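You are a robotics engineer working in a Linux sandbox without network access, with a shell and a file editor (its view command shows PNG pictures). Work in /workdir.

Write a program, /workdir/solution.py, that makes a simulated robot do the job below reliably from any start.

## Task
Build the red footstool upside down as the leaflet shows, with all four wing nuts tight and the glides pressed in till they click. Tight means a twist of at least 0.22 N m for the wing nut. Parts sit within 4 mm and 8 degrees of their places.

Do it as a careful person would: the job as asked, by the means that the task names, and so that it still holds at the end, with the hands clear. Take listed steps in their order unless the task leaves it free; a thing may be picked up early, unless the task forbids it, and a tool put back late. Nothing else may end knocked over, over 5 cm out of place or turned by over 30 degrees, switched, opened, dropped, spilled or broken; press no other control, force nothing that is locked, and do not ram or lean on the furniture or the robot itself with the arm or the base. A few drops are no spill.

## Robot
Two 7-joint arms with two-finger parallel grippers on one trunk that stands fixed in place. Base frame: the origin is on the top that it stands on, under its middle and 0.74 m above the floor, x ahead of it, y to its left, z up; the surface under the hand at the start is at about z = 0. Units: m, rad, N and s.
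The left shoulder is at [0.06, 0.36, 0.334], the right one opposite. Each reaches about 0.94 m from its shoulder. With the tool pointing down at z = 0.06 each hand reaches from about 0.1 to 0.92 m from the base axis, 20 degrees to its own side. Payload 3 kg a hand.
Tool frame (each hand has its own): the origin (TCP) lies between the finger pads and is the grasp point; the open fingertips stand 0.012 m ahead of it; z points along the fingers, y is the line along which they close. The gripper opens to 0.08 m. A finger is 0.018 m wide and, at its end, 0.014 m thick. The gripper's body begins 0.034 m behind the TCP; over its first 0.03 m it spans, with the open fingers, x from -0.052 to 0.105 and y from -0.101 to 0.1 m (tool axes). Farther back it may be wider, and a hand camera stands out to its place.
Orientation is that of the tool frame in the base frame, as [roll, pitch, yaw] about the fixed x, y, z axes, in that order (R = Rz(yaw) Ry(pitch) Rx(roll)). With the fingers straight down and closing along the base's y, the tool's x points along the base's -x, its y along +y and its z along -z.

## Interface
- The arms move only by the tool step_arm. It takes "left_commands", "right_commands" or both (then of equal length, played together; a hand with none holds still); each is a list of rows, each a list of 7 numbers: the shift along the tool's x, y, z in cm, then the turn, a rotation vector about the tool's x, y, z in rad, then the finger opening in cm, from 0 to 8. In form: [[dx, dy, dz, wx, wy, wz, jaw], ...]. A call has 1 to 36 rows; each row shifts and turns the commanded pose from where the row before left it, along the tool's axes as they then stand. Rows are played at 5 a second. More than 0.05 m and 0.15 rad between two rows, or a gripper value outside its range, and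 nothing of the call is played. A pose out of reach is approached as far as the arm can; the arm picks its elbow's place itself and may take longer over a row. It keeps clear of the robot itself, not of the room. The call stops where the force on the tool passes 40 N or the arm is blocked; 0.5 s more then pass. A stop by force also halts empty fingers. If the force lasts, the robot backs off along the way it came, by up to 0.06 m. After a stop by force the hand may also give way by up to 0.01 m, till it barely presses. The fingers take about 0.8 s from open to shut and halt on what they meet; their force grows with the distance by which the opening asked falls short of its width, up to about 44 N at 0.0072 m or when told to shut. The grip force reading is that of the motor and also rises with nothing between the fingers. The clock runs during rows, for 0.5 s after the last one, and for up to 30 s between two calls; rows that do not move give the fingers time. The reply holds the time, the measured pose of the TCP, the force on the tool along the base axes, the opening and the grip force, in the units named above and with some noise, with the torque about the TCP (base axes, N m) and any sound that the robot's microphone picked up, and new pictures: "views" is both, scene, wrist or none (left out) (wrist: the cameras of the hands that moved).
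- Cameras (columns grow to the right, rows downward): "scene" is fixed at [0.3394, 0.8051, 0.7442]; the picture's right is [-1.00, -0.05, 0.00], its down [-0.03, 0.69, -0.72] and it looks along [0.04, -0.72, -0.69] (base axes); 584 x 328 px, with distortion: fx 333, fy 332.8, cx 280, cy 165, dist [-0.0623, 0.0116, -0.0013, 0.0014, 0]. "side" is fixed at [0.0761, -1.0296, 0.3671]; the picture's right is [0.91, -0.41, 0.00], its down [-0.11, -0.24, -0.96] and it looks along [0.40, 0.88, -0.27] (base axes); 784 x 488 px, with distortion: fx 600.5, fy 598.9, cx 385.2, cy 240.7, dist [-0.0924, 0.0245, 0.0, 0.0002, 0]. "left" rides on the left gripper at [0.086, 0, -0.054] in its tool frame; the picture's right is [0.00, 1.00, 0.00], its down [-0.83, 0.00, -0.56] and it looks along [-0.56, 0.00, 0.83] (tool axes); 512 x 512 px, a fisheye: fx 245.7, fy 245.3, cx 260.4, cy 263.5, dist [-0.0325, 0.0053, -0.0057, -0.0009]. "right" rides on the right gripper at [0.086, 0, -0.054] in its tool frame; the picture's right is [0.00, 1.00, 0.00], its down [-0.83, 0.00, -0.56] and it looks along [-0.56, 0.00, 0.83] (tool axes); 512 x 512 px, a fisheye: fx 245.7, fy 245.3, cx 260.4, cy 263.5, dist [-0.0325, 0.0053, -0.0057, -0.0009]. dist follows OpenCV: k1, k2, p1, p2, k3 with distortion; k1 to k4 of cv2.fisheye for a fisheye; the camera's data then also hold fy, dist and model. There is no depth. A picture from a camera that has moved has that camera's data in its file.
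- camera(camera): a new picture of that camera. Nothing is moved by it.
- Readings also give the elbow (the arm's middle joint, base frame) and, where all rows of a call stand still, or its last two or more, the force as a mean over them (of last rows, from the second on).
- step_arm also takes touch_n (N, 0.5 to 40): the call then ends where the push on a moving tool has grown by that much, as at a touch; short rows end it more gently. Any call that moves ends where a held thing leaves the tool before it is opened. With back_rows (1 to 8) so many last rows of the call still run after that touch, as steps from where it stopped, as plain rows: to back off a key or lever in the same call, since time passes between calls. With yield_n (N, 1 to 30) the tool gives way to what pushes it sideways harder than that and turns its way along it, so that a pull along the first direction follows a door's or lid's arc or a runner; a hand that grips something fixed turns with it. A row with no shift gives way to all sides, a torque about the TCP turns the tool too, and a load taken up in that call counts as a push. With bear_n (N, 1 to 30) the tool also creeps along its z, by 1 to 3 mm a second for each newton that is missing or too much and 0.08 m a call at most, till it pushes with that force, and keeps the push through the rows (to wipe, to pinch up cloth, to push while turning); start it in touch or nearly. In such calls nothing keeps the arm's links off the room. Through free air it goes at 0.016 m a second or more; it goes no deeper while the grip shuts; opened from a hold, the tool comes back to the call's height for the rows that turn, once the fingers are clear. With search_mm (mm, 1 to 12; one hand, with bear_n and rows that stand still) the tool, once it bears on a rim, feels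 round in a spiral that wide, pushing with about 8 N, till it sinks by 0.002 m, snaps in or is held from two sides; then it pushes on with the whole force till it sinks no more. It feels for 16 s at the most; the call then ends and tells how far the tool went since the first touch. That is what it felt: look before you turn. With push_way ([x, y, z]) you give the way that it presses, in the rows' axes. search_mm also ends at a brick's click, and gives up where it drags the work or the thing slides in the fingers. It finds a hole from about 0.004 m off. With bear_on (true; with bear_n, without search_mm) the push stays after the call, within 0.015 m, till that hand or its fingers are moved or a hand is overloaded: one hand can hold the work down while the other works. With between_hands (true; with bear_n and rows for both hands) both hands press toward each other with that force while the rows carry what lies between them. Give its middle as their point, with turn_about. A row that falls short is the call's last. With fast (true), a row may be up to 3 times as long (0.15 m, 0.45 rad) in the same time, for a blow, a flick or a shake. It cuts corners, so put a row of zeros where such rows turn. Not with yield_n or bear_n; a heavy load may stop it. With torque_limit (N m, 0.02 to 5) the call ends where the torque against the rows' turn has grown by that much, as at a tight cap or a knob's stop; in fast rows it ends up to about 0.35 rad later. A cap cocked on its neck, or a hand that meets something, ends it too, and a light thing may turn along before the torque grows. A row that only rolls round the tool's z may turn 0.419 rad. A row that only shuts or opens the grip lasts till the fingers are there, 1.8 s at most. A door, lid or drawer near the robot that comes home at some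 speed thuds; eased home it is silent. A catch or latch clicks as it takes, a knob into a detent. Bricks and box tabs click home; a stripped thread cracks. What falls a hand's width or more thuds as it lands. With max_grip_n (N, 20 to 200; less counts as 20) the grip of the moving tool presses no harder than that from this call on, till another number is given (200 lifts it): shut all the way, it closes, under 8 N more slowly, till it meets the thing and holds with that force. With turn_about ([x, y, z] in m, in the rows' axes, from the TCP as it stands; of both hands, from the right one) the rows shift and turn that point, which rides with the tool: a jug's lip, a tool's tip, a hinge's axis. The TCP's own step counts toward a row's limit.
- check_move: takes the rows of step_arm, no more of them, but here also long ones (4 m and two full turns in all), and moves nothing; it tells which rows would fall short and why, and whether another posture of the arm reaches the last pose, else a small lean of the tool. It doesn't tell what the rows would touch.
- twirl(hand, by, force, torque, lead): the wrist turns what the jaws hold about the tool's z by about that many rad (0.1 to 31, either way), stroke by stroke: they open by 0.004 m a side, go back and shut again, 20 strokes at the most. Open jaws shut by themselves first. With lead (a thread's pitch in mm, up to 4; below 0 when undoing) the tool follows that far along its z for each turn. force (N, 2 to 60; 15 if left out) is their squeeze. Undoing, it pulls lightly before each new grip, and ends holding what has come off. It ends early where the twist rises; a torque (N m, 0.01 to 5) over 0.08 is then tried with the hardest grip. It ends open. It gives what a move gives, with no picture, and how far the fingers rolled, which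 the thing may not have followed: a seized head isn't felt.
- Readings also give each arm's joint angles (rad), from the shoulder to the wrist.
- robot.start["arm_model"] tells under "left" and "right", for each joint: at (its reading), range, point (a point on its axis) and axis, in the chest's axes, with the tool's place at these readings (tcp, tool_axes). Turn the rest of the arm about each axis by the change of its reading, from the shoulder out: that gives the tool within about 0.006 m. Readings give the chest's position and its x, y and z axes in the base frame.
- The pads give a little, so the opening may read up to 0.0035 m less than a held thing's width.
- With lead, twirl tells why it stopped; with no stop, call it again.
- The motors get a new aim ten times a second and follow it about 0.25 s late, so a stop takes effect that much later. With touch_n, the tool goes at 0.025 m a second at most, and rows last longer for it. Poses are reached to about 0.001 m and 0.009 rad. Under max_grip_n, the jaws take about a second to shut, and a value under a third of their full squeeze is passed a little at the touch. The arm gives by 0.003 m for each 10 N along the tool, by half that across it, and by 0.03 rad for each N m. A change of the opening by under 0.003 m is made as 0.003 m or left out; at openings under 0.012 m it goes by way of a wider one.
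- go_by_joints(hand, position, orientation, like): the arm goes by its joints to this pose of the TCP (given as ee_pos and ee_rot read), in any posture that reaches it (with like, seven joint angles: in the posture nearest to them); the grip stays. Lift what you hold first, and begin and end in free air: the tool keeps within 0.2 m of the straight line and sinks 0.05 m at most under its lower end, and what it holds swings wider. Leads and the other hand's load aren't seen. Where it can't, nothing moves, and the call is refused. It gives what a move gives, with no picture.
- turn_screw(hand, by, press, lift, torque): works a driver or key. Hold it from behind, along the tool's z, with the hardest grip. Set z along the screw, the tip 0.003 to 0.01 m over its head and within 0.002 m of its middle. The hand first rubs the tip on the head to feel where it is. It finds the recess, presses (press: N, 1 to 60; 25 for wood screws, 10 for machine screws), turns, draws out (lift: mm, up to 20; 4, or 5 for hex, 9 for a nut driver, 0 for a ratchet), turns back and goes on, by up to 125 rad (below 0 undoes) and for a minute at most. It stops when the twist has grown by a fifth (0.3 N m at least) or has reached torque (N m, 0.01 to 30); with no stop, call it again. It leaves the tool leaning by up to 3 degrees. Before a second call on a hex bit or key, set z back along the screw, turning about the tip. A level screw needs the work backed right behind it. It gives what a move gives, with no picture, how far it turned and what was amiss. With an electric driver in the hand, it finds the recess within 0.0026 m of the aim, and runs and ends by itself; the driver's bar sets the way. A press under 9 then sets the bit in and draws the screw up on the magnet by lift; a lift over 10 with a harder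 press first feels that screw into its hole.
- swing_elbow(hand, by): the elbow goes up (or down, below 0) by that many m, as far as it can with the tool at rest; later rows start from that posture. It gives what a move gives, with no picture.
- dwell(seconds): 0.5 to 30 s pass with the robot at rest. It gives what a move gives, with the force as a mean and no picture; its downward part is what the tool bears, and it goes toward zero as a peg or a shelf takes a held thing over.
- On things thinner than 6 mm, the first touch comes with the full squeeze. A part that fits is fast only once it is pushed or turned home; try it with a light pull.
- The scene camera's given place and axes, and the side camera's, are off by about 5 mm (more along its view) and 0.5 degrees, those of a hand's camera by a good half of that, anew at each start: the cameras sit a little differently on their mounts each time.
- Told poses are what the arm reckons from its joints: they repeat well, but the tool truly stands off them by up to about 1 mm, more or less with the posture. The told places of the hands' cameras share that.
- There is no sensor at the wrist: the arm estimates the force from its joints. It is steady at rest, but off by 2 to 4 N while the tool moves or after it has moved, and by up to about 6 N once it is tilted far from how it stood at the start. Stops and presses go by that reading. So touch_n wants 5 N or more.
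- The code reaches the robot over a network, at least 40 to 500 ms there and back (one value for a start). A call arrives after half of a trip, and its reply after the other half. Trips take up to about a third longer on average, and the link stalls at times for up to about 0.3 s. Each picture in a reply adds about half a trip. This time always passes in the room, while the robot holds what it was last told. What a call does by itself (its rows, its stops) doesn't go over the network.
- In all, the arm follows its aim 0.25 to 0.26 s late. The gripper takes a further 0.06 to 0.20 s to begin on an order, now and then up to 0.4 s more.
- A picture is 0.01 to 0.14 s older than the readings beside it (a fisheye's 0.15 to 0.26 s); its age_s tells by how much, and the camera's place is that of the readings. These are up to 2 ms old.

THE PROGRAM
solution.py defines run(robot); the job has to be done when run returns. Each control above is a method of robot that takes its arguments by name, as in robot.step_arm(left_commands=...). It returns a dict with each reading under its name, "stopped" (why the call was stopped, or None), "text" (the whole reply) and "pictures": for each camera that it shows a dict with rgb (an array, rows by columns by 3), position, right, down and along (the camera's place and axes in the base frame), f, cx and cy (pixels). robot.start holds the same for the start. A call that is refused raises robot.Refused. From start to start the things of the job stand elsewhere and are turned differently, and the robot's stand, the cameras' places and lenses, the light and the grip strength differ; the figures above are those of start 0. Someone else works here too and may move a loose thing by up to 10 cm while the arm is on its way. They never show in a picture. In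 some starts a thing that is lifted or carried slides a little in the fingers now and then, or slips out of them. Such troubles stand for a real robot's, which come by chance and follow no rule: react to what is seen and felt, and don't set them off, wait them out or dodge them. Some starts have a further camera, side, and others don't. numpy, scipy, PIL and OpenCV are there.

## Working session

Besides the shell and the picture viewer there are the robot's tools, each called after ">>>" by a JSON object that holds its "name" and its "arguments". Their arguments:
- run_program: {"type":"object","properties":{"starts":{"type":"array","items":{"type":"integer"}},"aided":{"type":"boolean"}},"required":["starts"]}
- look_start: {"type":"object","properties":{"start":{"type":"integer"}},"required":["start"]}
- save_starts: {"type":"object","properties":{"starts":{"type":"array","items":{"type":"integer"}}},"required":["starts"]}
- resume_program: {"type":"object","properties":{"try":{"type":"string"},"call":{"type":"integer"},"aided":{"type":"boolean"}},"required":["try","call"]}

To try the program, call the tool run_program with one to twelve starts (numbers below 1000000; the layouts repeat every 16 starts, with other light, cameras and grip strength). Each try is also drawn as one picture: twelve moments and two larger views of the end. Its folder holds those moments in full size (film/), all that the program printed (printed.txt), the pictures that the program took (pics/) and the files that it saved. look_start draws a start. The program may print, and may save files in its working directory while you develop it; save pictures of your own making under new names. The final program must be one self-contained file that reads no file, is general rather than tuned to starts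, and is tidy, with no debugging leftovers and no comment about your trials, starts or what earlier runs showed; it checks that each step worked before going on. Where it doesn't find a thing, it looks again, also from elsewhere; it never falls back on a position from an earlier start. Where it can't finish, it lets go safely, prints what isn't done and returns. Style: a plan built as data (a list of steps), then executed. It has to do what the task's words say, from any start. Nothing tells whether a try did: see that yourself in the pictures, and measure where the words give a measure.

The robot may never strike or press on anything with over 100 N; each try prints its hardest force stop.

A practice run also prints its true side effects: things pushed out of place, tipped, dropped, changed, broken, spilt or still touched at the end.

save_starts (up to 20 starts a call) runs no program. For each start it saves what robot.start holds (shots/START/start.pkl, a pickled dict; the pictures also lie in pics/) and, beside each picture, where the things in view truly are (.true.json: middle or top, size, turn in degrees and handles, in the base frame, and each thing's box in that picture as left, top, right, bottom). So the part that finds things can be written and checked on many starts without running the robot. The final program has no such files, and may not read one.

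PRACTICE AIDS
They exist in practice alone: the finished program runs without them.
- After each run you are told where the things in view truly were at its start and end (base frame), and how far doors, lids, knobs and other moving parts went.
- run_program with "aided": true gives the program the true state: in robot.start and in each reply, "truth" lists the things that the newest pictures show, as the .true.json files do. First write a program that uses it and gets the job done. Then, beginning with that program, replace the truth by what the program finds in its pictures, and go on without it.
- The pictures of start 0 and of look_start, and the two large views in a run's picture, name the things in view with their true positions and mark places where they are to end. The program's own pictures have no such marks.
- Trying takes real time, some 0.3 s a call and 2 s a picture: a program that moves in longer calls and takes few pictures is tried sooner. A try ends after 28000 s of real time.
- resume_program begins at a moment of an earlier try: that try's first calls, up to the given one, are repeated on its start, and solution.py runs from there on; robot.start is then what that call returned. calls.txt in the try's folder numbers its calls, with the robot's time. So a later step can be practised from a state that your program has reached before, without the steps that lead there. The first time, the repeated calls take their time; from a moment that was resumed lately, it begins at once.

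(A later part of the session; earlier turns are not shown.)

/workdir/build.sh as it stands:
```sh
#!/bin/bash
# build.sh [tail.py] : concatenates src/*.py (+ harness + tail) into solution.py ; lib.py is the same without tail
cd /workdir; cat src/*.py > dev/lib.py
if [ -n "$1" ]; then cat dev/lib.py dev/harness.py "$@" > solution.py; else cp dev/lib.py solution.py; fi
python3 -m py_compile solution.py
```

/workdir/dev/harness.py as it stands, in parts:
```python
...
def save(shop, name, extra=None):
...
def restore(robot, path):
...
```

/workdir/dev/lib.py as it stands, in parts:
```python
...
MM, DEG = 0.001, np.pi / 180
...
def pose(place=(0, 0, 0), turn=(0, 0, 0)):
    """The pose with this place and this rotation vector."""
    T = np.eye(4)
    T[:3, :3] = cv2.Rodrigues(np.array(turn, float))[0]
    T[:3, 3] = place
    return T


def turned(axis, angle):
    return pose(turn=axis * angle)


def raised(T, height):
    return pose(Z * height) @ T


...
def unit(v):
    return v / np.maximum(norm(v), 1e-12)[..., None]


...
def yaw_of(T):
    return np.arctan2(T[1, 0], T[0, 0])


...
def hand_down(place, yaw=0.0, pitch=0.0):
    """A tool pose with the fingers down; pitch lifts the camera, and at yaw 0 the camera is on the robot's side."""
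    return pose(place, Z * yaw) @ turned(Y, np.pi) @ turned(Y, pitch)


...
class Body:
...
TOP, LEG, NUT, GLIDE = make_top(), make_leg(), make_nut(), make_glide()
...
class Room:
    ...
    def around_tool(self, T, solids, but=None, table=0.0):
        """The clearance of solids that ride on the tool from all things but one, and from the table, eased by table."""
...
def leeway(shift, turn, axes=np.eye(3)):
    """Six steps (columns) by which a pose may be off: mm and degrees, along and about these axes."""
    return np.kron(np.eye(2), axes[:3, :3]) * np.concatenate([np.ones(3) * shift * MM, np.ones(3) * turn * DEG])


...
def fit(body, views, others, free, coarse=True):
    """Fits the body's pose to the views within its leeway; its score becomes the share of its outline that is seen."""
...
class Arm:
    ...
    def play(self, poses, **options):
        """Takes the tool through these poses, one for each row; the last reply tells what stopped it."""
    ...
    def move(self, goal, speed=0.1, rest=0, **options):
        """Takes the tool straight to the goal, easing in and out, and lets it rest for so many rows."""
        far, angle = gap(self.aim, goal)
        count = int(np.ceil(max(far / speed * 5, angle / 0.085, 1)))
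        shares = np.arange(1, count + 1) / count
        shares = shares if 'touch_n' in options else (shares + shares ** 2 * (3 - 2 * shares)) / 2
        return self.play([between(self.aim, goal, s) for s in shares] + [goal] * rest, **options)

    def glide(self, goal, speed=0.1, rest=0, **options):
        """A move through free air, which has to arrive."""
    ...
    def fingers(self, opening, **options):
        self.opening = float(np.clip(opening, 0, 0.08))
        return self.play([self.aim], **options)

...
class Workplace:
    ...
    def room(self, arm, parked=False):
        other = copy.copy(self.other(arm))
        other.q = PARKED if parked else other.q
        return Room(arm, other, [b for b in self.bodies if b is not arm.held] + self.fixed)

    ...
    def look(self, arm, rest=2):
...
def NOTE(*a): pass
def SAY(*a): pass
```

```bash
cd /workdir; cat src/45_find.py src/50_arm.py src/60_plan.py
```

```text
# ---------------------------------------------------------------- finding things

class Hull:
    """For each cell of a region, how well it has a colour in all the views that show it."""

    def __init__(self, views, colour, known, region, pitch=0.003, strict=1.2):
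        self.low, self.pitch = np.array(region[0]), pitch
        blocks = np.ceil((np.array(region[1]) - self.low) / pitch / 4).astype(int)
        masks, depths = [self.verdicts(v, colour, pitch) for v in views], [v.depths(known) for v in views]

        def poll(cells, judge, leave):
            votes = np.zeros((len(cells), 2))
            for view, mask, depth in zip(views, masks, depths):
                alive = np.flatnonzero(votes[:, 1] < leave)
                points = self.low + cells[alive] * pitch
                pixels, far = view.project(points), norm(points - view.T[:3, 3])
                column, row = (pixels // 4).astype(int).clip(0, len(depth) - 1).T
                votes[alive] += (far < depth[row, column] + 0.008)[:, None] * judge(view, mask, pixels, far)
            return votes[:, 0] * (votes[:, 1] < leave), votes[:, 1]

        def nearby(view, mask, pixels, far):
            away = cv2.distanceTransform(np.uint8(mask[..., 1] > 0.5), cv2.DIST_L2, 3)
            near = view.read(pixels, away) * far < 3.2 * pitch * view.focus[0]
            return np.stack([near, ~near], 1)

        cells = np.indices(blocks).reshape(3, -1).T * 4
        cells = cells[poll(cells + 1.5, nearby, 1.5)[0] >= min(2, len(views))]
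        cells = (cells[:, None] + np.indices((4, 4, 4)).reshape(3, -1).T).reshape(-1, 3)
        hits, misses = poll(cells, lambda view, mask, pixels, far: view.read(pixels, mask), 2.5 / strict)
        value = np.exp(-strict * misses) * ramp(hits, 0.6 if len(views) > 1 else 0, min(1.8, len(views)))
        self.grid = np.zeros(blocks * 4 + 2, np.uint8)
        self.grid[tuple(cells.T + 1)] = value * 255
        self.points = self.low + cells[value > 0.3] * pitch
        for body in known:
            self.clear(body)

    @staticmethod
    def verdicts(view, colour, pitch):
        """How far each pixel speaks for the colour and how far against it; glare speaks for nothing."""
        like, light = likeness(colour, view.tones), view.tones[..., 0]
        if colour == 'white' and pitch < 0.005:
            like *= ramp(light * 100 / cv2.medianBlur(np.uint8((light * 100).clip(1, 255)), 61), 1.08, 1.2)
        glare = ramp(light, 1.25, 1.4) * (colour in ('wood', 'brass'))
        return np.float32(np.stack([like, (1 - like) * (1 - glare)], -1))

    def cells(self, points):
        cells = ((points - self.low) / self.pitch + 1.5).astype(np.int32)
        return tuple(cells[..., k].clip(0, self.grid.shape[k] - 1) for k in range(3))

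    def clear(self, body, margin=0.003):
        near = np.flatnonzero(norm(self.points - body.middle) < body.shape.radius + margin)
        near = near[body.shape.solids.distance(apply(inv(body.T), self.points[near])) < margin]
        self.grid[self.cells(self.points[near])] = 0
        self.points = np.delete(self.points, near, 0)

    def match(self, turns, places, points):
        return self.grid[self.cells(np.einsum('nij,mj->nmi', turns, points, optimize=True) + places[:, None])].mean(1) / 255

    def propose(self, shape, probes, rests, rng, count=40000):
        """Poses at which the shape fills the hull best, one for each place; rests None allows any turn and height."""
        inside, outside = (p - shape.middle for p in probes)
        if rests is None:
            points, turns = self.points, Rotation.random(count, rng).as_matrix()
        else:
            points, rest = self.points, np.array(rests)[rng.integers(len(rests), size=count)]
            turns = (spin(rng.uniform(0, 2 * np.pi, count)) @ rest)[:, :3, :3]
            heights = rest[:, 2, :3] @ shape.middle + rest[:, 2, 3]
            levels = np.unique((heights + turns[:, 2] @ inside[0]).round(3))
            points = points[np.abs(points[:, 2:] - levels).min(1) < 1.5 * self.pitch]
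        if not len(points):
            return []
        places = points[rng.integers(len(points), size=count)] - turns @ inside[0]
        loose = np.ones(6) if rests is None else np.array([1, 1, 0, 0, 0, 1])
        if rests is not None:
            places[:, 2] = heights
        keep = np.argsort(0.5 * self.match(turns, places, outside[:8]) - self.match(turns, places, inside[:12]))[:2500]
        turns, places = turns[keep], places[keep]
        for spread in (0.006, 0.004, 0.003, 0.002, 0.001, 0):
            worth = self.match(turns, places, inside) - 0.7 * self.match(turns, places, outside)
            order, best = np.argsort(-worth), []
            while len(order) and len(best) < 10:
                near = norm(places[order] - places[order[0]]) < 0.02
                best.append(order[near][:4 if spread else 1])
                order = order[~near]
            best = np.concatenate(best)
            steps = rng.normal(size=(len(best), 30, 6)) * loose * spread * (np.arange(30) > 0)[:, None]
            turns, places, worth = turns[best], places[best], worth[best]
            if spread:
                turns = Rotation.from_rotvec(steps[..., 3:].reshape(-1, 3) / shape.radius).as_matrix() @ np.repeat(turns, 30, 0)
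                places = (places[:, None] + steps[..., :3]).reshape(-1, 3)
        return [pose(place, rotvec(turn)) @ pose(-shape.middle) for turn, place in zip(turns[worth > 0.25], places[worth > 0.25])]


def spread_out(points, count):
    """So many of the points, the first near their middle and each next as far from the others as can be."""
    chosen, far = [], -norm(points - points.mean(0))
    for k in range(count):
        chosen.append(points[far.argmax()])
        far = np.minimum(far if k else np.inf, norm(points - chosen[-1]))
    return np.array(chosen)


def probes_of(shape):
    """Points that have the shape's colour, and points next to them that have not."""
    if shape is TOP:
        return [spread_out(np.array([e.point for e in outline(rectangle(x, y), FELT)]), 50) for x, y in ((283, 213), (255, 184))]
    if shape is LEAFLET:
        rims = [np.array([e.point for e in outline(rectangle(240 + d, 420 + d, 120), 0) if e.point[0] < 0.2]) for d in (-16, 30)]
        return [spread_out(apply(turned(Y, -60 * DEG), rim), 50) for rim in rims]
    if shape is GLIDE:
        return [np.concatenate([ring(count) * r + Z * z for count, r, z in rings]) * MM
                for rings in (((1, 0, 20), (11, 9, 20), (6, 5, 20)), ((12, 17, 20), (6, 9, 32), (6, 9, 8)))]
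    inside, outside = shape.cloud - shape.normals * 0.0017, shape.cloud + shape.normals * 0.006
    return spread_out(inside[shape.solids.distance(inside) < -0.001], 50), spread_out(outside[shape.solids.distance(outside) > 0.005], 80)


def resting(shape, axis, angle):
    T = turned(axis, angle * DEG)
    return raised(T, -apply(T, shape.cloud)[:, 2].min())


STOCK = {TOP: 1, LEAFLET: 1, PLATE: 1, LEG: 4, LONG_RAIL: 2, BAR: 1, LONG_CLEAT: 1, SHORT_CLEAT: 1, NOTCHED_RAIL: 2, NUT: 4, GLIDE: 4}
PROBES = {shape: probes_of(shape) for shape in STOCK}
ON_TABLE, ANYHOW = leeway((3, 3, 0.1), (0.05, 0.05, 3)), leeway(3, 4)


def overlap(a, b):
    """The share of one body's surface that lies well inside the other."""
    if norm(a.middle - b.middle) > a.shape.radius + b.shape.radius:
        return 0.0
    return max((q.shape.solids.distance(apply(inv(q.T) @ p.T, (p.shape.cloud - 0.002 * p.shape.normals)[::5])) < 0).mean()
               for p, q in ((a, b), (b, a)))


def slot_shades(leg, views, others):
    """For each side of a leg's block, how much darker its middle is than its flanks, and how well that is seen."""
    shades, weights = np.zeros((2, 4))
    points = np.array([(BLOCK / 2 + 0.7, y, z) for y in (0, -12, 12) for z in np.linspace(SLOT_FOOT + 8, BLOCK_TOP - 5, 8)]) * MM
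    for k, view in itertools.product(range(4), views):
        T = leg.T @ turned(Z, k * np.pi / 2)
        spots = apply(T, points)
        facing = unit(view.T[:3, 3] - spots[4]) @ T[:3, 0]
        if facing > 0.15:
            seen = view.shows(spots, [b for b in others if b is not leg] + [leg], -3e-4).reshape(3, -1).all(0)
            light = np.log(view.read(view.project(spots))[:, 0] + 0.05).reshape(3, -1)[:, seen]
            weight = facing * 0.3 / norm(view.T[:3, 3] - spots[4]) / 8
            shades[k] += weight * (light[1:].min(0) - light[0]).clip(-0.2, 0.5).sum()
            weights[k] += weight * seen.sum()
    return shades / np.maximum(weights, 1e-6), weights


def turn_to_slots(leg, views, others):
    """Turns a leg's model so that its slots lie where the dark stripes are; tells how sure that is."""
    shades, weights = slot_shades(leg, views, others)
    evidence = (shades - 0.1).clip(-0.1, 0.1) / 0.1 * weights
    pairs = evidence + np.roll(evidence, -1)
    leg.T = leg.T @ turned(Z, pairs.argmax() * np.pi / 2)
    return np.diff(np.sort(pairs))[-1]


def settle(body, views, others, free):
    """Fits a newly found body, also turned over in the ways that leave its bulk the same."""
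    fit(body, views, others, free)
    if body.shape is LEG:
        turn_to_slots(body, views, others)
        return fit(body, views, others, free, coarse=False)
    if body.shape in (LONG_RAIL, NOTCHED_RAIL) and free is ANYHOW:
        twin = Body(body.shape, body.T @ at(z=RAIL_TOP) @ turned(X, np.pi))
        return max(body, fit(twin, views, others, free, coarse=False), key=lambda b: b.score)
    return body


def table_ends(views):
    """The y at which the grey table ends on the right and on the left."""
    ys = np.arange(-0.9, 0.9, 0.01)
    spots = np.stack(np.meshgrid(np.arange(0.05, 0.6, 0.02), ys, [0]), -1).reshape(-1, 3)
    grey, shown = np.zeros((2, len(ys)))
    for view in views:
        seen = view.shows(spots)
        grey += (seen * likeness('grey', view.read(view.project(spots)))).reshape(len(ys), -1).sum(1)
        shown += seen.reshape(len(ys), -1).sum(1)
    beyond = ndimage.median_filter(grey / (shown + 1), 5) < 0.25
    return max(ys[beyond & (ys < -0.4)], default=-0.9), min(ys[beyond & (ys > 0.4)], default=0.9)


def discover(shapes, views, bodies, fixed, region, rng, least):
    """Looks in the views for those things of these shapes that the bodies lack, and adds them."""
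    def lacking(shape):
        return STOCK[shape] - sum(b.shape is shape for b in bodies)

    for colour in dict.fromkeys(shape.colour for shape in shapes):
        kinds = [shape for shape in shapes if shape.colour == colour and lacking(shape)]
        large = TOP in kinds or LEAFLET in kinds
        hull = kinds and Hull(views, colour, bodies + fixed, region, *((0.005, 0.4) if large else ()))
        for free, shape in itertools.product((ON_TABLE,) if large else (ON_TABLE, ANYHOW), kinds):
            refused = []
            for _ in range(STOCK[shape] + 1):
                poses = hull.propose(shape, PROBES[shape], [np.eye(4)] if free is ON_TABLE else None, rng) if lacking(shape) else []
                poses = [T for T in poses if all(np.greater(gap(T, R), (0.005, 0.15)).any() for R in refused)]
                found = [settle(Body(shape, T), views, bodies + fixed, free) for T in poses[:lacking(shape) + 1]]
                refused += poses[:len(found)]
                for body in sorted(found, key=lambda b: -b.score):
                    if DEBUG and body.score > 0.3: print('   ', shape.name, free is ANYHOW, body.middle, round(body.score, 2))
                    if lacking(shape) and body.score > least and all(overlap(body, b) < 0.15 for b in bodies):
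                        bodies.append(body)
                        hull.clear(body)
DEBUG = False


# ---------------------------------------------------------------- moving an arm

class Trouble(Exception):
    """Something did not go as planned; the message tells what."""


class Arm:
    """One arm: its readings, what it holds, and its basic moves."""

    def __init__(self, robot, hand):
        self.robot, self.hand, self.chain, self.lens = robot, hand, Chain(robot.start, hand), Lens()
        self.opening, self.held, self.in_hand, self.refused = 0.08, None, np.eye(4), []
        self.note(robot.start)
        self.aim = self.T  # the commanded pose

    def note(self, reply):
        self.q, self.T = np.array(reply[self.hand + '_joint angles']), pose(reply[self.hand + '_ee_pos'])
        self.T[:3, :3] = Rotation.from_euler('xyz', reply[self.hand + '_ee_rot']).as_matrix()
        self.width, self.force = reply[self.hand + '_gripper_width'], np.array(reply[self.hand + '_contact_force'])
        self.torque = np.array(reply[self.hand + '_ft_torque'])
        if self.held:
            self.held.T = self.T @ self.in_hand
        return reply

    @property
    def solids(self):
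        hand = hand_solids(max(self.width, self.opening))
        return hand + self.held.shape.solids.moved(self.in_hand) if self.held else hand

    def play(self, poses, **options):
        """Takes the tool through these poses, one for each row; the last reply tells what stopped it."""
        for k in range(0, len(poses), 36):
            line = [self.aim] + poses[k:k + 36]
            rows = [[*(step[:3, 3] * 100).tolist(), *rotvec(step).tolist(), self.opening * 100]
                    for step in inv(np.array(line[:-1])) @ line[1:]]
            wanted = {'views': options.get('views', 'none') if k + 36 >= len(poses) else 'none'}
            reply = self.note(self.robot.step_arm(**{self.hand + '_commands': rows, **options, **wanted}))
            self.aim = line[-1]
            if reply['stopped']:
                self.aim = min((between(A, B, s) for A, B in zip(line, line[1:]) for s in np.linspace(0, 1, 11)),
                               key=lambda T: np.dot(gap(T, self.T), (1, 0.05)))
                break
        if np.greater(gap(self.aim, self.T), (0.003, 0.03)).any():
            self.aim = self.T
        return reply

    def move(self, goal, speed=0.1, rest=0, **options):
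        """Takes the tool straight to the goal, easing in and out, and lets it rest for so many rows."""
        far, angle = gap(self.aim, goal)
        count = int(np.ceil(max(far / speed * 5, angle / 0.085, 1)))
        shares = np.arange(1, count + 1) / count
        shares = shares if 'touch_n' in options else (shares + shares ** 2 * (3 - 2 * shares)) / 2
        return self.play([between(self.aim, goal, s) for s in shares] + [goal] * rest, **options)

    def glide(self, goal, speed=0.1, rest=0, **options):
        """A move through free air, which has to arrive."""
        reply = self.move(goal, speed, rest, **options)
        if not reply['stopped'] and np.greater(gap(self.T, goal), (0.0012, 0.01)).any():
            self.aim = self.T
            reply = self.move(goal, speed, rest, **options)
        if reply['stopped'] or np.greater(gap(self.T, goal), (0.004, 0.03)).any():
            raise Trouble(f"the {self.hand} hand did not arrive ({reply['stopped'] or 'out of reach'})")
        return reply

    def fingers(self, opening, **options):
        self.opening = float(np.clip(opening, 0, 0.08))
        return self.play([self.aim], **options)

    def swing(self, q):
        """Goes by the joints to a posture; tells whether the arm is there, and notes a move that it will not make."""
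        T = self.chain.frames(q)[7]
        try:
            reply = self.note(self.robot.go_by_joints(hand=self.hand, position=T[:3, 3].tolist(), like=q.tolist(),
                                                      orientation=Rotation.from_matrix(T[:3, :3]).as_euler('xyz').tolist()))
        except self.robot.Refused:
            self.refused.append(np.array([self.q, q]))
            return False
        self.aim = T
        if reply['stopped'] or gap(self.T, T)[0] > 0.01:
            self.aim = self.T
            raise Trouble(f"the {self.hand} arm did not arrive ({reply['stopped']})")
        return norm(np.subtract(*self.chain.balls(self.chain.frames(np.array([self.q, q]))))).max() < 0.03


# ---------------------------------------------------------------- grasps, and the choice of a way to move a part

class Grasp(NamedTuple):
    T: np.ndarray   # the tool's pose in the part's frame
    width: float
    cost: float


def grasps(shape, width, places, yaws, pitches):
    """Grasps from (x, z, cost) in mm, yaws and pitches in degrees, without those where the hand would touch the part."""
    hand, out = hand_solids((width + 8) * MM), []
    for (x, z, cost), yaw, pitch in itertools.product(places, yaws, pitches):
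        T = hand_down((x * MM, 0, z * MM), yaw * DEG, pitch * DEG)
        if shape in (LONG_CLEAT, SHORT_CLEAT, NUT):
            T = raised(T, max(0, 0.001 - apply(T, hand.corners)[:, 2].min()))
        if hand.nearest(apply(inv(T), shape.cloud)) > 0.002:
            out.append(Grasp(T, width * MM, cost + abs(pitch) / 45 + (pitch / 60) ** 2 + 0.2 * (pitch < -25)))
    return out


def both_ways(*values):
    return sorted({s * v for v in values for s in (-1, 1)})


GRASPS = {
    LEG: grasps(LEG, BEAD, [(0, 169, 0)], range(0, 360, 30), both_ways(0, 20, 35, 45, 60))
    + grasps(LEG, 27, [(0, 100, 0.3)], range(0, 360, 30), both_ways(62, 75)),
    LONG_RAIL: grasps(LONG_RAIL, RAIL, [(x, z, abs(x) / 60 + (z > 42) * 0.2) for x in both_ways(0, 15, 22, 28, 35) for z in (40, 46)],
                      (0, 180), both_ways(0, 12, 25)),
    NOTCHED_RAIL: [g for side, yaw in ((1, 180), (-1, 0)) for g in grasps(NOTCHED_RAIL, RAIL, [(side * 38, 53, 0)], [yaw], (25, 15))],
    LONG_CLEAT: grasps(LONG_CLEAT, CLEAT, [(x, 12, abs(x) / 60) for x in both_ways(0, 20, 26, 32)], (0, 180), both_ways(0, 12, 25, 40)),
    SHORT_CLEAT: grasps(SHORT_CLEAT, CLEAT, [(x, 12, abs(x) / 60) for x in both_ways(0, 12, 24)], (0, 180), both_ways(0, 12, 25, 40)),
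    NUT: grasps(NUT, 13, [(0, 12, 0)], (0, 180), both_ways(0, 12, 25, 40)),
    GLIDE: grasps(GLIDE, CAP, [(0, 20, 0)], range(0, 360, 30), both_ways(0, 15, 30, 45, 60)),
}
SPARE, LET_GO = 0.016, 0.008  # how much wider than a part the fingers are when they take it and when they leave it
HOVER = 0.065                 # a part is looked at from this far above its grasp


@dataclass(eq=False)
class Goal:
    """A pose for a part, the height from which it is lowered there, and how far it may be left to slide by itself."""
    T: np.ndarray
    high: float
    cost: float = 0.0
    slide: float = 0.0
    seat: object = None


@dataclass
class Way:
    cost: float
    arm: Arm
    body: Body
    grasp: Grasp
    goal: Goal
    over_part: np.ndarray
    over_goal: np.ndarray


class Planner:
    """Finds a hand and a grasp that suit both the place where a part is and the one where it is to go."""

    def __init__(self, rooms, active, barred):
        self.rooms, self.active, self.barred, self.known = rooms, active, barred, {}

    def access(self, arm, body, at_pose, grasp, opening, high, slide=0.0):
        key = arm, id(body) * (at_pose is body.T), at_pose.tobytes(), id(grasp), slide
            T, hand = raised(at_pose, slide) @ grasp.T, hand_solids(grasp.width + opening)
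            found = T[2, 2] < -0.15 and abs(T[2, 1]) < 0.6 and self.rooms[arm].column(T, high - slide, hand, body, arm.q, 0.002)
            part = apply(at_pose, body.shape.cloud)
            clear = found and all(hand.nearest(apply(inv(raised(T, h)), part)) > 0.001 for h in (0.015, 0.035, 0.06))
            self.known[key] = found if clear else None

    def taking(self, arm, body, grasp):
        return (arm, body, id(grasp)) not in self.barred and self.access(arm, body, body.T, grasp, SPARE, HOVER)

    def leaving(self, arm, body, grasp, goal):
        return self.access(arm, body, goal.T, grasp, LET_GO, goal.high, goal.slide)

    def direct(self, bodies, goals, patience=40):
        """The cheapest way to bring one of the bodies to one of the goals with a single grasp, or None."""
        options, best = [], None
        for arm, body, grasp, goal in itertools.product(self.rooms, bodies, GRASPS[bodies[0].shape], goals):
            ends = [(T @ grasp.T)[:3] for T in (body.T, goal.T)]
            spans = [norm(end[:2, 3] - 0.2 * end[:2, 2] - arm.chain.shoulder[:2]) for end in ends]
            if max(spans) < 0.84 and ends[0][2, 2] < -0.15:
                guess = grasp.cost + goal.cost + 0.1 * (arm is not self.active) + 1.5 * (1 + ends[0][2, 2]) + 0.3 * (1 - body.score)
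                options.append((guess + sum(abs(s - 0.5) + 12 * max(0, 0.34 - s) for s in spans), arm, body, grasp, goal))
        for guess, arm, body, grasp, goal in sorted(options, key=lambda option: option[0]):
            if best and (guess + 0.4 > best.cost or patience < 0):
                break
            asked = len(self.known)
            taking = self.taking(arm, body, grasp)
            leaving = taking and self.leaving(arm, body, grasp, goal)
            patience -= bool(best) * (len(self.known) - asked)
            if leaving and (not best or guess + taking[1] + leaving[1] < best.cost):
                best = Way(guess + taking[1] + leaving[1], arm, body, grasp, goal, taking[0], leaving[0])
        return best
```

```bash
cd /workdir; cat src/70_shop.py src/75_seats.py src/80_job.py dev/harness.py dev/t1.py dev/t3.py dev/vv.py dev/ck.py
```

```text
# ---------------------------------------------------------------- the workplace: what is known of it, and looking at it

STAND = Shape('stand', None, [rod(116, (0, 62), at(-20)), box((-70, 64), 72, (50, 125)),
                              box(56, 56, (0, 900), at(-22, 0, 110) @ turned(Y, -0.25))], step=0.008)
UNSEEN = Shape('unseen', None, [box((-100, 860), 1700, (230, 232)), box((600, 860), 1100, (300, 302))], step=0.02)
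NEXT_TABLE = Shape('next table', None, [box((-50, 800), 340, (60, 62)), box((540, 800), 270, (0, 280))], step=0.015)
SURVEY = [((0.60, 0.36, 0.36), 30, 25), ((0.45, 0.10, 0.34), -80, 20), ((0.22, 0.05, 0.36), -80, 34),
          ((0.44, 0.12, 0.34), 80, 10), ((0.35, 0.54, 0.34), 80, 30)]  # the left hand's place, yaw and pitch
PARKED = np.array([-1.0, -0.3, 0, 1.7, 0, 1.6, -0.5])


class Workplace:
    """The two arms and the things on the table."""

    def __init__(self, robot):
        self.arms, self.rng = [Arm(robot, hand) for hand in HANDS], np.random.default_rng(0)
        self.active, self.bodies, self.built = self.arms[0], [], {}
        self.fixed = [Body(STAND, np.eye(4)), Body(UNSEEN, np.eye(4))]
        self.ends, self.views = (-0.72, 0.72), []

    @property
    def top(self):
        return next(b for b in self.bodies if b.shape is TOP)

    @property
    def things(self):
        return self.bodies + self.fixed[:1]

    def loose(self, shape):
        return [b for b in self.bodies if b.shape is shape and b not in self.built.values()]

    def other(self, arm):
        return self.arms[1 - self.arms.index(arm)]

    def room(self, arm, parked=False):
        other = copy.copy(self.other(arm))
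        other.q = PARKED if parked else other.q
        return Room(arm, other, [b for b in self.bodies if b is not arm.held] + self.fixed)

    def travel(self, arm, q):
        """Brings the arm to a posture, once the other one is out of the way."""
        if np.abs(self.other(arm).q - PARKED).max() > 0.3 and q is not PARKED:
            self.travel(self.other(arm), PARKED)
        self.active = arm
        for _ in range(6):
            path = self.room(arm).path(arm.q, q, arm.solids, self.rng) if np.abs(arm.q - q).max() > 0.01 else []
            if path is None:
                break
            if all(arm.swing(station) for station in path):
                return
        raise Trouble(f'the {arm.hand} arm finds no free path')

    def visit(self, arm, T):
        """Brings the tool to a pose in free air, in the posture that suits it best."""
        found = self.room(arm, True).column(T, 0, arm.solids, None, arm.q, 0.01)
        if not found:
            raise Trouble(f'the {arm.hand} arm does not reach a place to look from')
        self.travel(arm, found[0])

    def look(self, arm, rest=2):
        reply = arm.play([arm.aim] * rest, views='wrist')
        balls = [np.column_stack([a.chain.balls(a.chain.frames(a.q)), BALL_RADIUS])[:-3 if a is arm else None] for a in self.arms]
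        balls += [BASE_BALLS + (*a.chain.shoulder[:2], 0, 0) for a in self.arms]
        other = self.other(arm)
        balls.append(np.column_stack([apply(other.T, HAND_BALLS[:, :3]), HAND_BALLS[:, 3]]))
        view = View(reply['pictures'][arm.hand], arm.lens, arm.T, arm.width, np.concatenate(balls))
        self.views = self.views[-11:] + [view]
        return view

    def sweep(self):
        """Views of the whole table, by both hands."""
        views = []
        for arm in sorted(self.arms, key=lambda a: a is not self.active):
            side = 1 if arm.hand == 'left' else -1
            for (x, y, z), yaw, pitch in SURVEY:
                self.visit(arm, hand_down((x, y * side, z), yaw * side * DEG, pitch * DEG))
                views.append(self.look(arm))
        return views

    def region(self, high=0.2):
        return (-0.07, self.ends[0], 0), (0.8, self.ends[1], high)

    def search(self, shapes, views, region=None, least=0.55):
        discover(shapes, views, self.bodies, self.fixed[:1], region or self.region(), self.rng, least)

    def survey(self):
        """Finds the things on the table, and how the cameras sit on the hands."""
        views = self.sweep()
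        for arm in self.arms:
            balance([v for v in views if v.lens is arm.lens])
        self.ends = table_ends(views)
        self.search([TOP], views, ((0, -0.6, 0.05), (0.8, 0.6, 0.085)), 0.2)
        if not self.bodies:
            raise Trouble('the top is not to be seen')
        calibrate(self.bodies, views, self.things, (6, 5, 4, 3, 2.5, 2, 1.5))
        self.search([LEAFLET], views, ((0.4, self.ends[0], 0), (WALL, self.ends[1], 0.22)), 0.3)
        self.search([s for s in STOCK if s.colour == 'wood'], views, least=0.5)
        calibrate([b for b in self.bodies if on_table(b) and b.shape is not LEAFLET], views, self.things, (2.5, 2, 1.5, 1.3))
        self.search([NUT, GLIDE], views)
        self.fixed[1:] = [Body(NEXT_TABLE, pose((0, y + 0.22 * np.sign(y), 0))) for y in self.ends]


def on_table(body):
    return abs(body.T[2, 3]) < 0.001 and body.T[2, 2] > 0.9995


# ---------------------------------------------------------------- where the parts go, in the top's frame

@dataclass(eq=False)
class Seat:
    """A place in the stool: the part that it takes, its pose there, and from how far above it is lowered."""
    shape: Shape
    T: np.ndarray
    high: float
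    turns: tuple = (0, 180)
    slide: float = 0.0
    depth: float = 0.014

    def goals(self, top):
        return [Goal(top.T @ self.T @ turned(Z, a * DEG), self.high, 0.0, self.slide, self) for a in self.turns]


def seat_pose(x, y, z, yaw=0):
    return at(x, y, z) @ turned(Z, yaw * DEG)


LEG_FOOT, RAIL_FOOT = 55.0, 68.0
LEG_SEATS = [Seat(LEG, seat_pose(i * SOCKET_X, j * SOCKET_Y, LEG_FOOT, yaw), 0.04, (0,))
             for i, j, yaw in ((-1, -1, 0), (1, -1, 90), (1, 1, 180), (-1, 1, 270))]
LONG_RAIL_SEATS = [Seat(LONG_RAIL, seat_pose(0, s * SOCKET_Y, RAIL_FOOT), 0.18, depth=0.05) for s in (-1, 1)]
NOTCHED_RAIL_SEATS = [Seat(NOTCHED_RAIL, seat_pose(s * SOCKET_X, 0, RAIL_FOOT, 90), 0.18, slide=0.033, depth=0.05) for s in (-1, 1)]
LONG_CLEAT_SEATS = [Seat(LONG_CLEAT, seat_pose(0, 0, RAIL_FOOT + 36), 0.14, depth=0.025)]
SHORT_CLEAT_SEATS = [Seat(SHORT_CLEAT, seat_pose(0, 0, RAIL_FOOT + 48, 90), 0.13, depth=0.025)]
NUT_SEATS = [Seat(NUT, seat_pose(x, y, z - 2), 0.12, (0, 180, 96, 84, 264, 276)) for x, y, z in STUDS]
GLIDE_SEATS = [Seat(GLIDE, seat_pose(i * SOCKET_X, j * SOCKET_Y, LEG_FOOT + LEG_TOP - STEM_TOP), 0.035, tuple(range(0, 360, 30)), 0.008) for i, j in CORNERS]


# ---------------------------------------------------------------- taking parts and setting them in

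TOP_PLAY = leeway((1.5, 1.5, 0.7), (0.2, 0.2, 0.4))


class Builder(Workplace):
    """Moves parts from the table into the stool."""

    def choose(self, seats):
        free = [seat for seat in seats if seat not in self.built]
        planner = Planner({arm: self.room(arm, True) for arm in self.arms}, self.active, set())
        way = planner.direct(self.loose(seats[0].shape), [goal for seat in free for goal in seat.goals(self.top)])
        if not way:
            raise Trouble(f'no {seats[0].shape.name} can be reached')
        return way

    def fit_top(self, views):
        top, before = self.top, self.top.T
        fit(top, views, self.things, TOP_PLAY)
        for body in self.built.values():
            body.T = top.T @ inv(before) @ body.T
        NOTE('top', top, before)

    def fit_held(self, arm, view, wide=1.0):
        before = arm.held.T
        fit(arm.held, [view], self.things, wide * leeway((1.5, 0.4, 1), (0.7, 1.5, 1.5), arm.T))
        arm.in_hand = inv(arm.T) @ arm.held.T
        NOTE('held', arm.held, before, arm.T)

    def take(self, way):
        arm, body, grasp = way.arm, way.body, way.grasp
        arm.fingers(grasp.width + SPARE)
        self.travel(arm, way.over_part)
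        view, before = self.look(arm), body.T
        fit(body, [view], self.things, ON_TABLE if on_table(body) else ANYHOW)
        NOTE('part', body, before)
        T = body.T @ grasp.T
        arm.glide(raised(T, 0.03))
        if arm.move(T, 0.025, 1, touch_n=10)['stopped']:
            raise Trouble('touched')
        arm.fingers(0)
        arm.held, arm.in_hand = body, inv(arm.T) @ body.T
        arm.glide(raised(arm.aim, HOVER))
        self.fit_held(arm, self.look(arm))

    def place(self, way):
        arm, body, seat = way.arm, way.body, way.goal.seat
        in_top = inv(self.top.T) @ way.goal.T
        self.travel(arm, way.over_goal)
        view = self.look(arm)
        self.fit_held(arm, view)
        self.fit_top([view])
        arm.glide(raised(self.top.T @ in_top, seat.depth + 0.01) @ inv(arm.in_hand), 0.05)
        view = self.look(arm, 1)
        self.fit_held(arm, view)
        self.fit_top([view])
        goal = self.top.T @ in_top @ inv(arm.in_hand)
        arm.glide(raised(goal, seat.depth + 0.005), 0.02)
        arm.move(raised(goal, seat.slide or -0.003), 0.015, touch_n=8)
        self.look(arm, 1)
        SAY('depth', (arm.T[:3, 3] - goal[:3, 3]) / MM)
        arm.held = None
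        arm.fingers(way.grasp.width + LET_GO)
        self.built[seat] = body
        arm.glide(raised(arm.aim, seat.high - seat.slide))
        body.T = self.top.T @ in_top
        view, before = self.look(arm), self.top.T @ in_top
        self.fit_top([view])
        fit(body, [view], self.things, leeway(1.5, 1.5))
        NOTE('seated', body, self.top.T @ in_top)
def NOTE(*a): pass
def SAY(*a): pass


# ======== dev harness
import pickle, time, io, traceback
np.set_printoptions(precision=2, suppress=True, linewidth=200)
LOGF = open('log.txt', 'w', buffering=1)
def SAY(*a): print(*a, file=LOGF)
def NOTE(what, body, before, axes=None):
    s = strayed(body, before); R = (before if axes is None else axes)[:3, :3]
    SAY(f'  {what} {body.shape.name} score {body.score:.2f} at', body.T[:3, 3] / MM, f'yaw {yaw_of(body.T) / DEG:.1f} tilt {np.arccos(body.T[2, 2].clip(-1, 1)) / DEG:.1f} moved', s[:3] @ R / MM, s[3:] @ R / DEG)
class Spy:
    def __init__(s, robot, calls=0): s.r, s.start, s.Refused, s.calls, s.last = robot, robot.start, robot.Refused, calls, robot.start
    def __getattr__(s, name):
        def call(**k):
            s.calls += 1
            hand = k.get('hand') or ('left' if 'left_commands' in k else 'right')
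            opts = {a: (len(b) if a.endswith('commands') else b) for a, b in k.items() if a not in ('position', 'orientation', 'like', 'hand') and b != 'none'}
            try: r = getattr(s.r, name)(**k)
            except s.r.Refused as e:
                SAY(f'#{s.calls} {name} REFUSED', e, np.array(s.last[hand + '_joint angles']), np.array(k.get('like', 0))); raise
            if hand + '_ee_pos' in r:
                s.last = r
                if 'like' in k and np.abs(np.array(r[hand + '_joint angles']) - k['like'])[[1, 3, 5]].max() > 0.1: SAY('  OTHER POSTURE', np.array(r[hand + '_joint angles']), np.array(k['like']))
                extra = [l for l in r['text'].split('\n') if l and not l.startswith(('time', 'left_', 'right_', 'chest', 'left joints allow', 'right joints allow', 'stopped'))]
                SAY(f'#{s.calls} t{r["time"]:.1f} {hand[0]} {name[:7]}', ' '.join(f'{a[:5]}={b}' for a, b in opts.items()), 'p', np.array(r[hand + '_ee_pos']) / MM, 'F', np.array(r[hand + '_contact_force']).round(1), 'M', np.array(r[hand + '_ft_torque']),
                    f'w{r[hand + "_gripper_width"] / MM:.1f} g{r[hand + "_grip_force"]}', (r['stopped'] or '').split('; the commanded')[0].replace('the force on the tool changed by as much as was asked', 'TOUCH'), ' | '.join(extra)[:400])
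            return r
        return call
SHAPES = {k: v for k, v in globals().items() if isinstance(v, Shape)}
SHAPES.update({f'{k}{i}': s for k, v in list(globals().items()) if k.endswith('_SEATS') for i, s in enumerate(v)})
def save(shop, name, extra=None):
    ids = {id(v): k for k, v in SHAPES.items()}; spy = shop.arms[0].robot
    class P(pickle.Pickler):
        def persistent_id(s, o):
            if o is spy: return 'robot'
            if isinstance(o, type) and o.__module__ == Body.__module__: return 'class ' + o.__name__
            return ids.get(id(o))
    with open(f'{name}.pkl', 'wb') as f: P(f).dump((spy.calls, shop, extra))
    SAY(f'== saved {name} at call {spy.calls}, cpu {time.process_time():.0f}')
def restore(robot, path):
    spy = Spy(robot)
    class U(pickle.Unpickler):
        def persistent_load(s, k): return spy if k == 'robot' else globals()[k[6:]] if k.startswith('class ') else SHAPES[k]
    spy.calls, shop, extra = U(open(path, 'rb')).load()
    for arm in shop.arms:
        if arm.hand + '_ee_pos' in robot.start: arm.note(robot.start)
        vars(arm).setdefault('aim', arm.T); vars(arm).setdefault('refused', [])
    return shop, extra
_look = Workplace.look
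def look_and_keep(self, arm, *a, **k):
    view = _look(self, arm, *a, **k); view.call = arm.robot.calls
    tones, view.tones = view.tones, None
    keep = copy.copy(view); keep.lens = copy.deepcopy(view.lens); view.tones = tones
    pickle.dump(({k: v for k, v in vars(keep).items() if k not in ('lens', 'hand')}, keep.lens.shift, keep.lens.gains, arm.width, arm.hand, [(b.shape.name, b.T, b is arm.held, b in self.built.values()) for b in self.bodies]), open(f'v{view.call}.pkl', 'wb'))
    return view
Workplace.look = look_and_keep

def run(robot):
    try:
        shop = Builder(Spy(robot))
        shop.survey(); save(shop, 'survey')
        for name, seats in (('leg', LEG_SEATS), ('long', LONG_RAIL_SEATS), ('notched', NOTCHED_RAIL_SEATS), ('lcleat', LONG_CLEAT_SEATS), ('scleat', SHORT_CLEAT_SEATS)):
            for k in range(len(seats)):
                way = shop.choose(seats)
                shop.take(way)
                shop.place(way); save(shop, f'{name}{k}')
        arm = shop.active
        for yaw, pitch, back, z in ((0, 0, 0.04, 0.26), (90, 10, 0.03, 0.27), (-80, 10, 0.03, 0.27), (40, 30, 0.0, 0.27), (-40, 30, 0.0, 0.27)):
            T = hand_down(shop.top.T[:3, 3] + Z * z, yaw * DEG, pitch * DEG) @ pose((-back, 0, 0))
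            shop.visit(arm, T); shop.look(arm, 3)
        save(shop, 'looked')
    except Exception:
        SAY(traceback.format_exc())

def run(robot):
    try:
        shop, _ = restore(robot, '/workdir/runs/014_start14/lcleat0.pkl')
        for s in NUT_SEATS: s.turns = (84, 96, 264, 276)
        way = shop.choose(NUT_SEATS[:2]); arm = way.arm
        SAY(way.grasp.T[:3], way.goal.T[:3])
        shop.take(way)
        in_top = inv(shop.top.T) @ way.goal.T
        shop.travel(arm, way.over_goal)
        view = shop.look(arm); shop.fit_held(arm, view); shop.fit_top([view])
        for h in (0.03, 0.008):
            arm.glide(raised(shop.top.T @ in_top, h) @ inv(arm.in_hand), 0.05)
            view = shop.look(arm); shop.fit_held(arm, view); shop.fit_top([view])
        save(shop, 'over', (in_top, shop.arms.index(arm)))
        goal = shop.top.T @ in_top @ inv(arm.in_hand)
        arm.glide(raised(goal, 0.006), 0.02)
        arm.move(raised(goal, -0.012), 0.005, touch_n=5)
        SAY('nut foot', arm.held.T[:3, 3] / MM, 'stud', (shop.top.T @ in_top)[:3, 3] / MM + (0, 0, 2))
        shop.look(arm)
        save(shop, 'on', (in_top, shop.arms.index(arm)))
    except Exception:
        SAY(traceback.format_exc())
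import sys; sys.path.insert(0,'/workdir/dev')
from dv import *
BY={s.name:s for s in vars(lib).values() if isinstance(s,Shape)}
def loadv(run,call,lenses=None):
    import glob
    d,shift,gains,width,hand,bodies=pickle.load(open(glob.glob(f'/workdir/runs/{run}*/v{call}.pkl')[0],'rb'))
    v=View.__new__(View); vars(v).update(d); v.lens=Lens(shift,gains) if lenses is None else lenses.setdefault(hand,Lens(shift,gains))
    v.hand=Solids(p for p in hand_solids(width).pieces if p[0][0,3]<0.03).moved(v.tool); v.develop(); v.side=hand; v.width=width
    bs=[Body(BY[n],T) for n,T,h,b in bodies]
    for b,(n,T,h,bu) in zip(bs,bodies): b.held,b.built=h,bu
    return v,bs
if __name__=='__main__':
    # vv.py run zoom overlay(0/1) calls...   (call or call:x:y:size crop)
    run,zoom,ov=sys.argv[1],float(sys.argv[2]),int(sys.argv[3]); ims=[]
    for c in sys.argv[4:]:
        c=c.split(':'); v,bs=loadv(run,c[0]); z=zoom if len(c)==1 else zoom*512/int(c[3])
        im=draw(v,bs if ov else [],zoom=z)
        if len(c)>1: x,y,s=(int(float(k)*z) for k in c[1:]); im=im[max(0,y-s//2):y+s//2,max(0,x-s//2):x+s//2]
        cv2.putText(im,c[0],(3,14),0,0.5,(255,255,0)); ims.append(im)
    mont(ims,'/workdir/pics/tmp.png',min(len(ims),3 if len(ims)!=4 else 2))
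import sys; sys.path.insert(0,'/workdir/dev')
from dv import *
import glob
SHAPES = {k: v for k, v in vars(lib).items() if isinstance(v, Shape)}
SHAPES.update({f'{k}{i}': s for k, v in list(vars(lib).items()) if k.endswith('_SEATS') for i, s in enumerate(v)})
def ck(run,name):
    class U(pickle.Unpickler):
        def persistent_load(s, k): return None if k == 'robot' else vars(lib)[k[6:]] if k.startswith('class ') else SHAPES[k]
    calls,shop,extra=U(open(glob.glob(f'/workdir/runs/{run}*/{name}.pkl')[0],'rb')).load()
    for a in shop.arms: vars(a).setdefault('aim', a.T); vars(a).setdefault('refused', [])
    return shop
```

```bash
cd /workdir; tail -12 runs/015_start14/log.txt; ls runs/015_start14; python3 dev/vv.py 015 1.2 0 227 230 230:256:330:160
```

```text
  held wing nut score 0.66 at [371.68  63.8  153.98] yaw -5.6 tilt 0.2 moved [0.16 0.16 0.01] [0.05 0.06 0.25]
  top top score 0.67 at [372.06   5.48   0.21] yaw 90.7 tilt 0.2 moved [ 0.31 -0.04 -0.03] [-0.01 -0.   -0.02]
#226 t396.1 r step_ar right=3 p [371.6  63.5 146.3] F [ 0.1  2.4 -0.5] M [-0.29  0.05 -0.18] w13.6 g36.1  
#227 t397.1 r step_ar right=2 views=wrist p [371.6  63.5 146.5] F [ 0.   2.4 -0.6] M [-0.3   0.04 -0.18] w13.6 g36.1  
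  held wing nut score 0.63 at [371.78  64.04 131.89] yaw -5.5 tilt 0.3 moved [ 0.18 -0.18  0.06] [-0.03  0.07 -0.02]
  top top score 0.68 at [372.27   5.29   0.16] yaw 90.7 tilt 0.2 moved [-0.2  -0.19 -0.05] [-0.02 -0.   -0.01]
== saved over at call 227, cpu 3
#228 t398.1 r step_ar right=1 p [371.5  63.3 143.9] F [-0.4  1.  -0.4] M [-0.19  0.13 -0.12] w13.6 g36.2  
#229 t400.7 r step_ar right=19 touch=5 p [371.5  63.3 136.6] F [-0.9 -0.8 -1.4] M [ 0.   -0.01 -0.14] w13.6 g36.1 stopped in row 10 (right hand): TOUCH 
nut foot [371.68  63.84 121.99] stud [371.56  63.78 125.92]
#230 t401.8 r step_ar right=2 views=wrist p [371.5  63.3 136.6] F [-1.1 -0.8 -1.3] M [ 0.01 -0.02 -0.13] w13.6 g35.3  
== saved on at call 230, cpu 3
calls.txt
film
film.png
log.txt
on.pkl
over.pkl
pics
printed.txt
solution.py
v215.pkl
v220.pkl
v223.pkl
v225.pkl
v227.pkl
v230.pkl
```

View /workdir/start0/pics/000_scene.png

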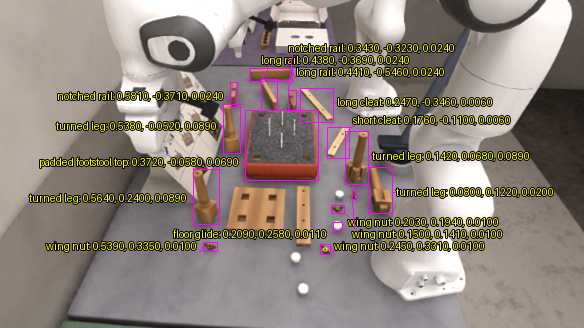

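View /workdir/pics/tmp.png

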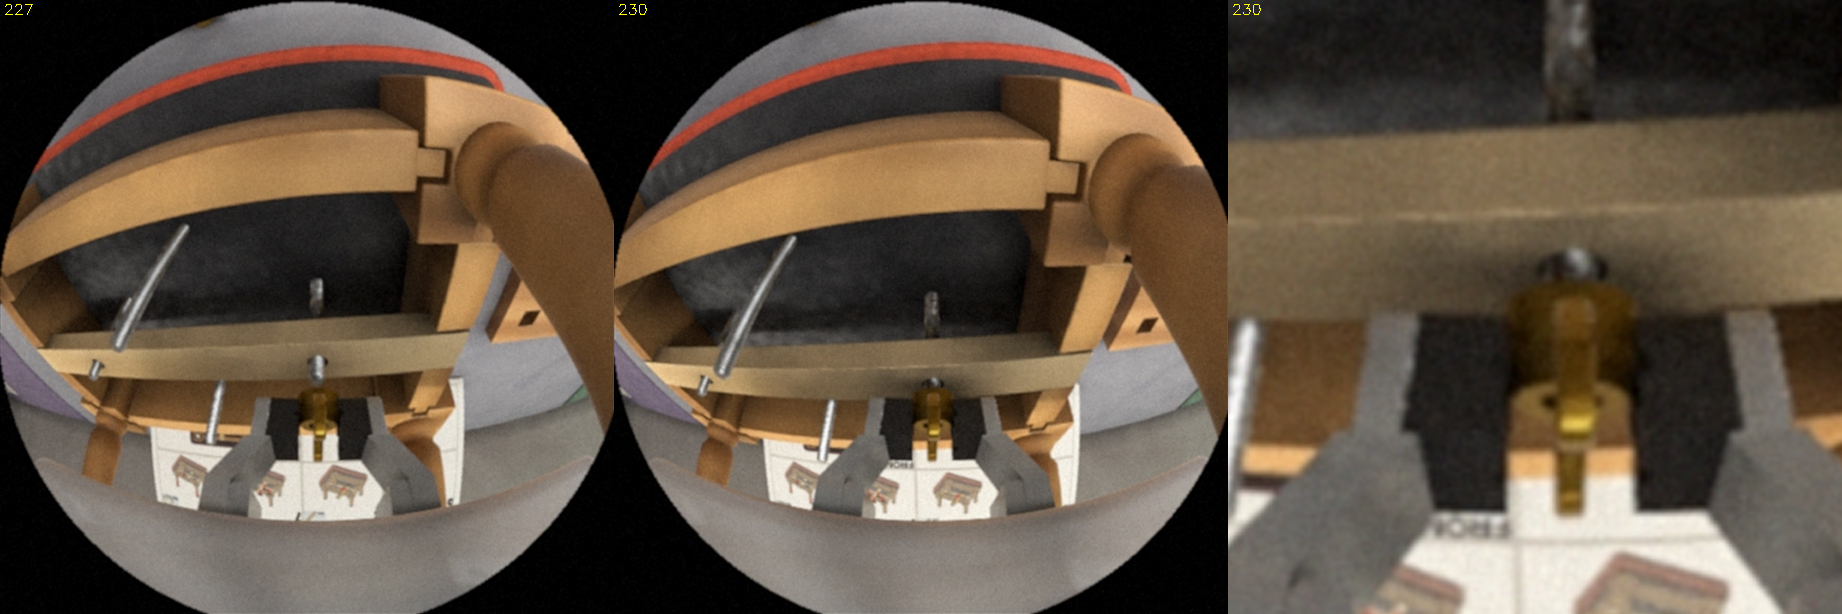

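```bash
cd /workdir; cat > dev/t4.py <<'EOF'

def orbit(centre, hand, r0, angles):
    """Tool poses with the shut fingertips r0 from the axis through centre."""
    out = []
    R = hand[:3, :3]; ex, ey = unit(R[:, 0] * (1, 1, 0)), unit(R[:, 1] * (1, 1, 0))
    for a in angles:
        d = np.array([np.cos(a), np.sin(a), 0])
        u, v = d @ ex, d @ ey
        lo, hi = 0, 0.06
        for _ in range(20):
            m = (lo + hi) / 2
            if np.hypot(max(abs(u) * m - 0.009, 0), max(abs(v) * m - 0.014, 0)) < r0: lo = m
            else: hi = m
        T = hand.copy(); T[:3, 3] = centre + d * m - 0.012 * R[:, 2]
        out.append(T)
    return out

def run(robot):
    try:
        shop, (in_top, k) = restore(robot, '/workdir/runs/015_start14/on.pkl')
        arm = shop.arms[k]; nut = arm.held
        base = arm.aim
        arm.move(raised(base, 0.004), 0.005, touch_n=5); SAY('pull ->', arm.T[2, 3] - base[2, 3])
        arm.move(raised(base, -0.003), 0.005, touch_n=5); SAY('push ->', arm.T[2, 3] - base[2, 3])
        base = arm.aim; c = nut.T[:3, 3].copy()
        about = lambda a: pose(c, Z * a * DEG) @ pose(-c)
        arm.move(about(-15) @ base, 0.02, 2); shop.look(arm, 1)
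        base = arm.aim
        arm.move(raised(base, 0.004), 0.005, touch_n=5); SAY('pull ->', arm.T[2, 3] - base[2, 3])
        arm.move(base, 0.005, 2)
        arm.held = None; arm.fingers(0.024); arm.glide(raised(arm.aim, 0.035))
        def see():
            view, before = shop.look(arm), nut.T
            best = max((fit(Body(NUT, nut.T @ turned(Z, a * DEG)), [view], [b for b in shop.things if b is not nut], leeway((0.3, 0.3, 2), (0.5, 0.5, 8))) for a in range(0, 180, 20)), key=lambda b: b.score)
            nut.T, nut.score = best.T, best.score; NOTE('nut', nut, before)
        see()
        hand = hand_down((0, 0, 0), 0); 
        yaw = np.arctan2(-arm.aim[1, 0], -arm.aim[0, 0]) + 5 * DEG
        hand = hand_down((0, 0, 0), yaw)
        arm.fingers(0)
        a0 = yaw_of(nut.T) + np.pi / 2
        tip = np.array([c[0], c[1], 0.127])
        for n in range(3):
            poses = orbit(tip, hand, 0.0095, a0 - np.arange(0, 33) * np.pi / 16)
            SAY('room', min(shop.room(arm).around_tool(T, arm.solids, nut) for T in poses))
            arm.glide(raised(poses[0], 0.03)); arm.move(poses[0], 0.02, touch_n=8)
            r = arm.play(poses[1:], touch_n=8)
            shop.look(arm, 1)
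            arm.glide(raised(arm.aim, 0.03)); arm.glide(raised(base, 0.035)); arm.fingers(0.024); see(); arm.fingers(0)
            a0 = yaw_of(nut.T) + np.pi / 2
        save(shop, 'cranked', (in_top, k))
    except Exception:
        SAY(traceback.format_exc())
EOF
./build.sh dev/t4.py
```

```text
(no output)
```

>>> {"name": "resume_program", "arguments": {"try": "015_start14", "call": 230}}

```text
start 14: the program ran to its end; ended at 460 s after 38 calls; force stops 0; side effects: wstool leg2 is still touched; picture: runs/016_start14/film.png
truly, at the start (base frame, m): padded footstool top middle [0.372, 0.005, 0.069], turned -89.0 degrees; turned leg middle [0.609, 0.327, 0.089], turned -161.0 degrees; turned leg middle [0.469, 0.434, 0.089], turned -169.0 degrees; turned leg middle [0.191, 0.445, 0.089], turned -25.0 degrees; turned leg middle [0.534, 0.182, 0.089], turned 85.0 degrees; long rail middle [0.448, -0.252, 0.024], turned -86.0 degrees; long rail middle [0.594, -0.323, 0.024], turned 127.0 degrees; notched rail middle [0.381, -0.293, 0.024], turned 107.0 degrees; notched rail middle [0.464, -0.419, 0.024], turned -63.0 degrees; long cleat middle [0.293, -0.279, 0.006], turned -101.0 degrees; short cleat middle [0.147, -0.157, 0.006], turned 84.0 degrees; wing nut middle [0.186, 0.263, 0.01], turned 135.0 degrees; wing nut middle [0.217, 0.011, 0.01], turned 76.0 degrees; wing nut middle [0.087, 0.128, 0.01], turned -35.0 degrees; wing nut middle [0.271, 0.453, 0.01], turned 169.0 degrees; floor glide middle [0.292, 0.52, 0.011], turned 50.0 degrees
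truly, at the end (base frame, m): padded footstool top middle [0.373, 0.006, 0.069], turned -89.0 degrees; turned leg middle [0.447, 0.117, 0.144], turned -180.0 degrees; turned leg middle [0.449, -0.104, 0.144], turned 91.0 degrees; turned leg middle [0.297, 0.115, 0.144], turned -88.0 degrees; turned leg middle [0.299, -0.105, 0.144], turned 1.0 degrees; long rail middle [0.298, 0.006, 0.092], turned 90.0 degrees; long rail middle [0.448, 0.006, 0.092], turned 91.0 degrees; notched rail middle [0.373, -0.105, 0.092], turned -179.0 degrees; notched rail middle [0.373, 0.116, 0.092], turned 0.0 degrees; long cleat middle [0.373, 0.005, 0.11], turned -90.0 degrees; short cleat middle [0.147, -0.157, 0.006], turned 84.0 degrees; wing nut middle [0.372, 0.064, 0.131], turned -94.0 degrees; wing nut middle [0.217, 0.011, 0.01], turned 76.0 degrees; wing nut middle [0.087, 0.128, 0.01], turned -35.0 degrees; floor glide middle [0.292, 0.52, 0.011], turned 50.0 degrees; floor glide middle [0.162, 0.206, 0.011], turned -58.0 degrees
```

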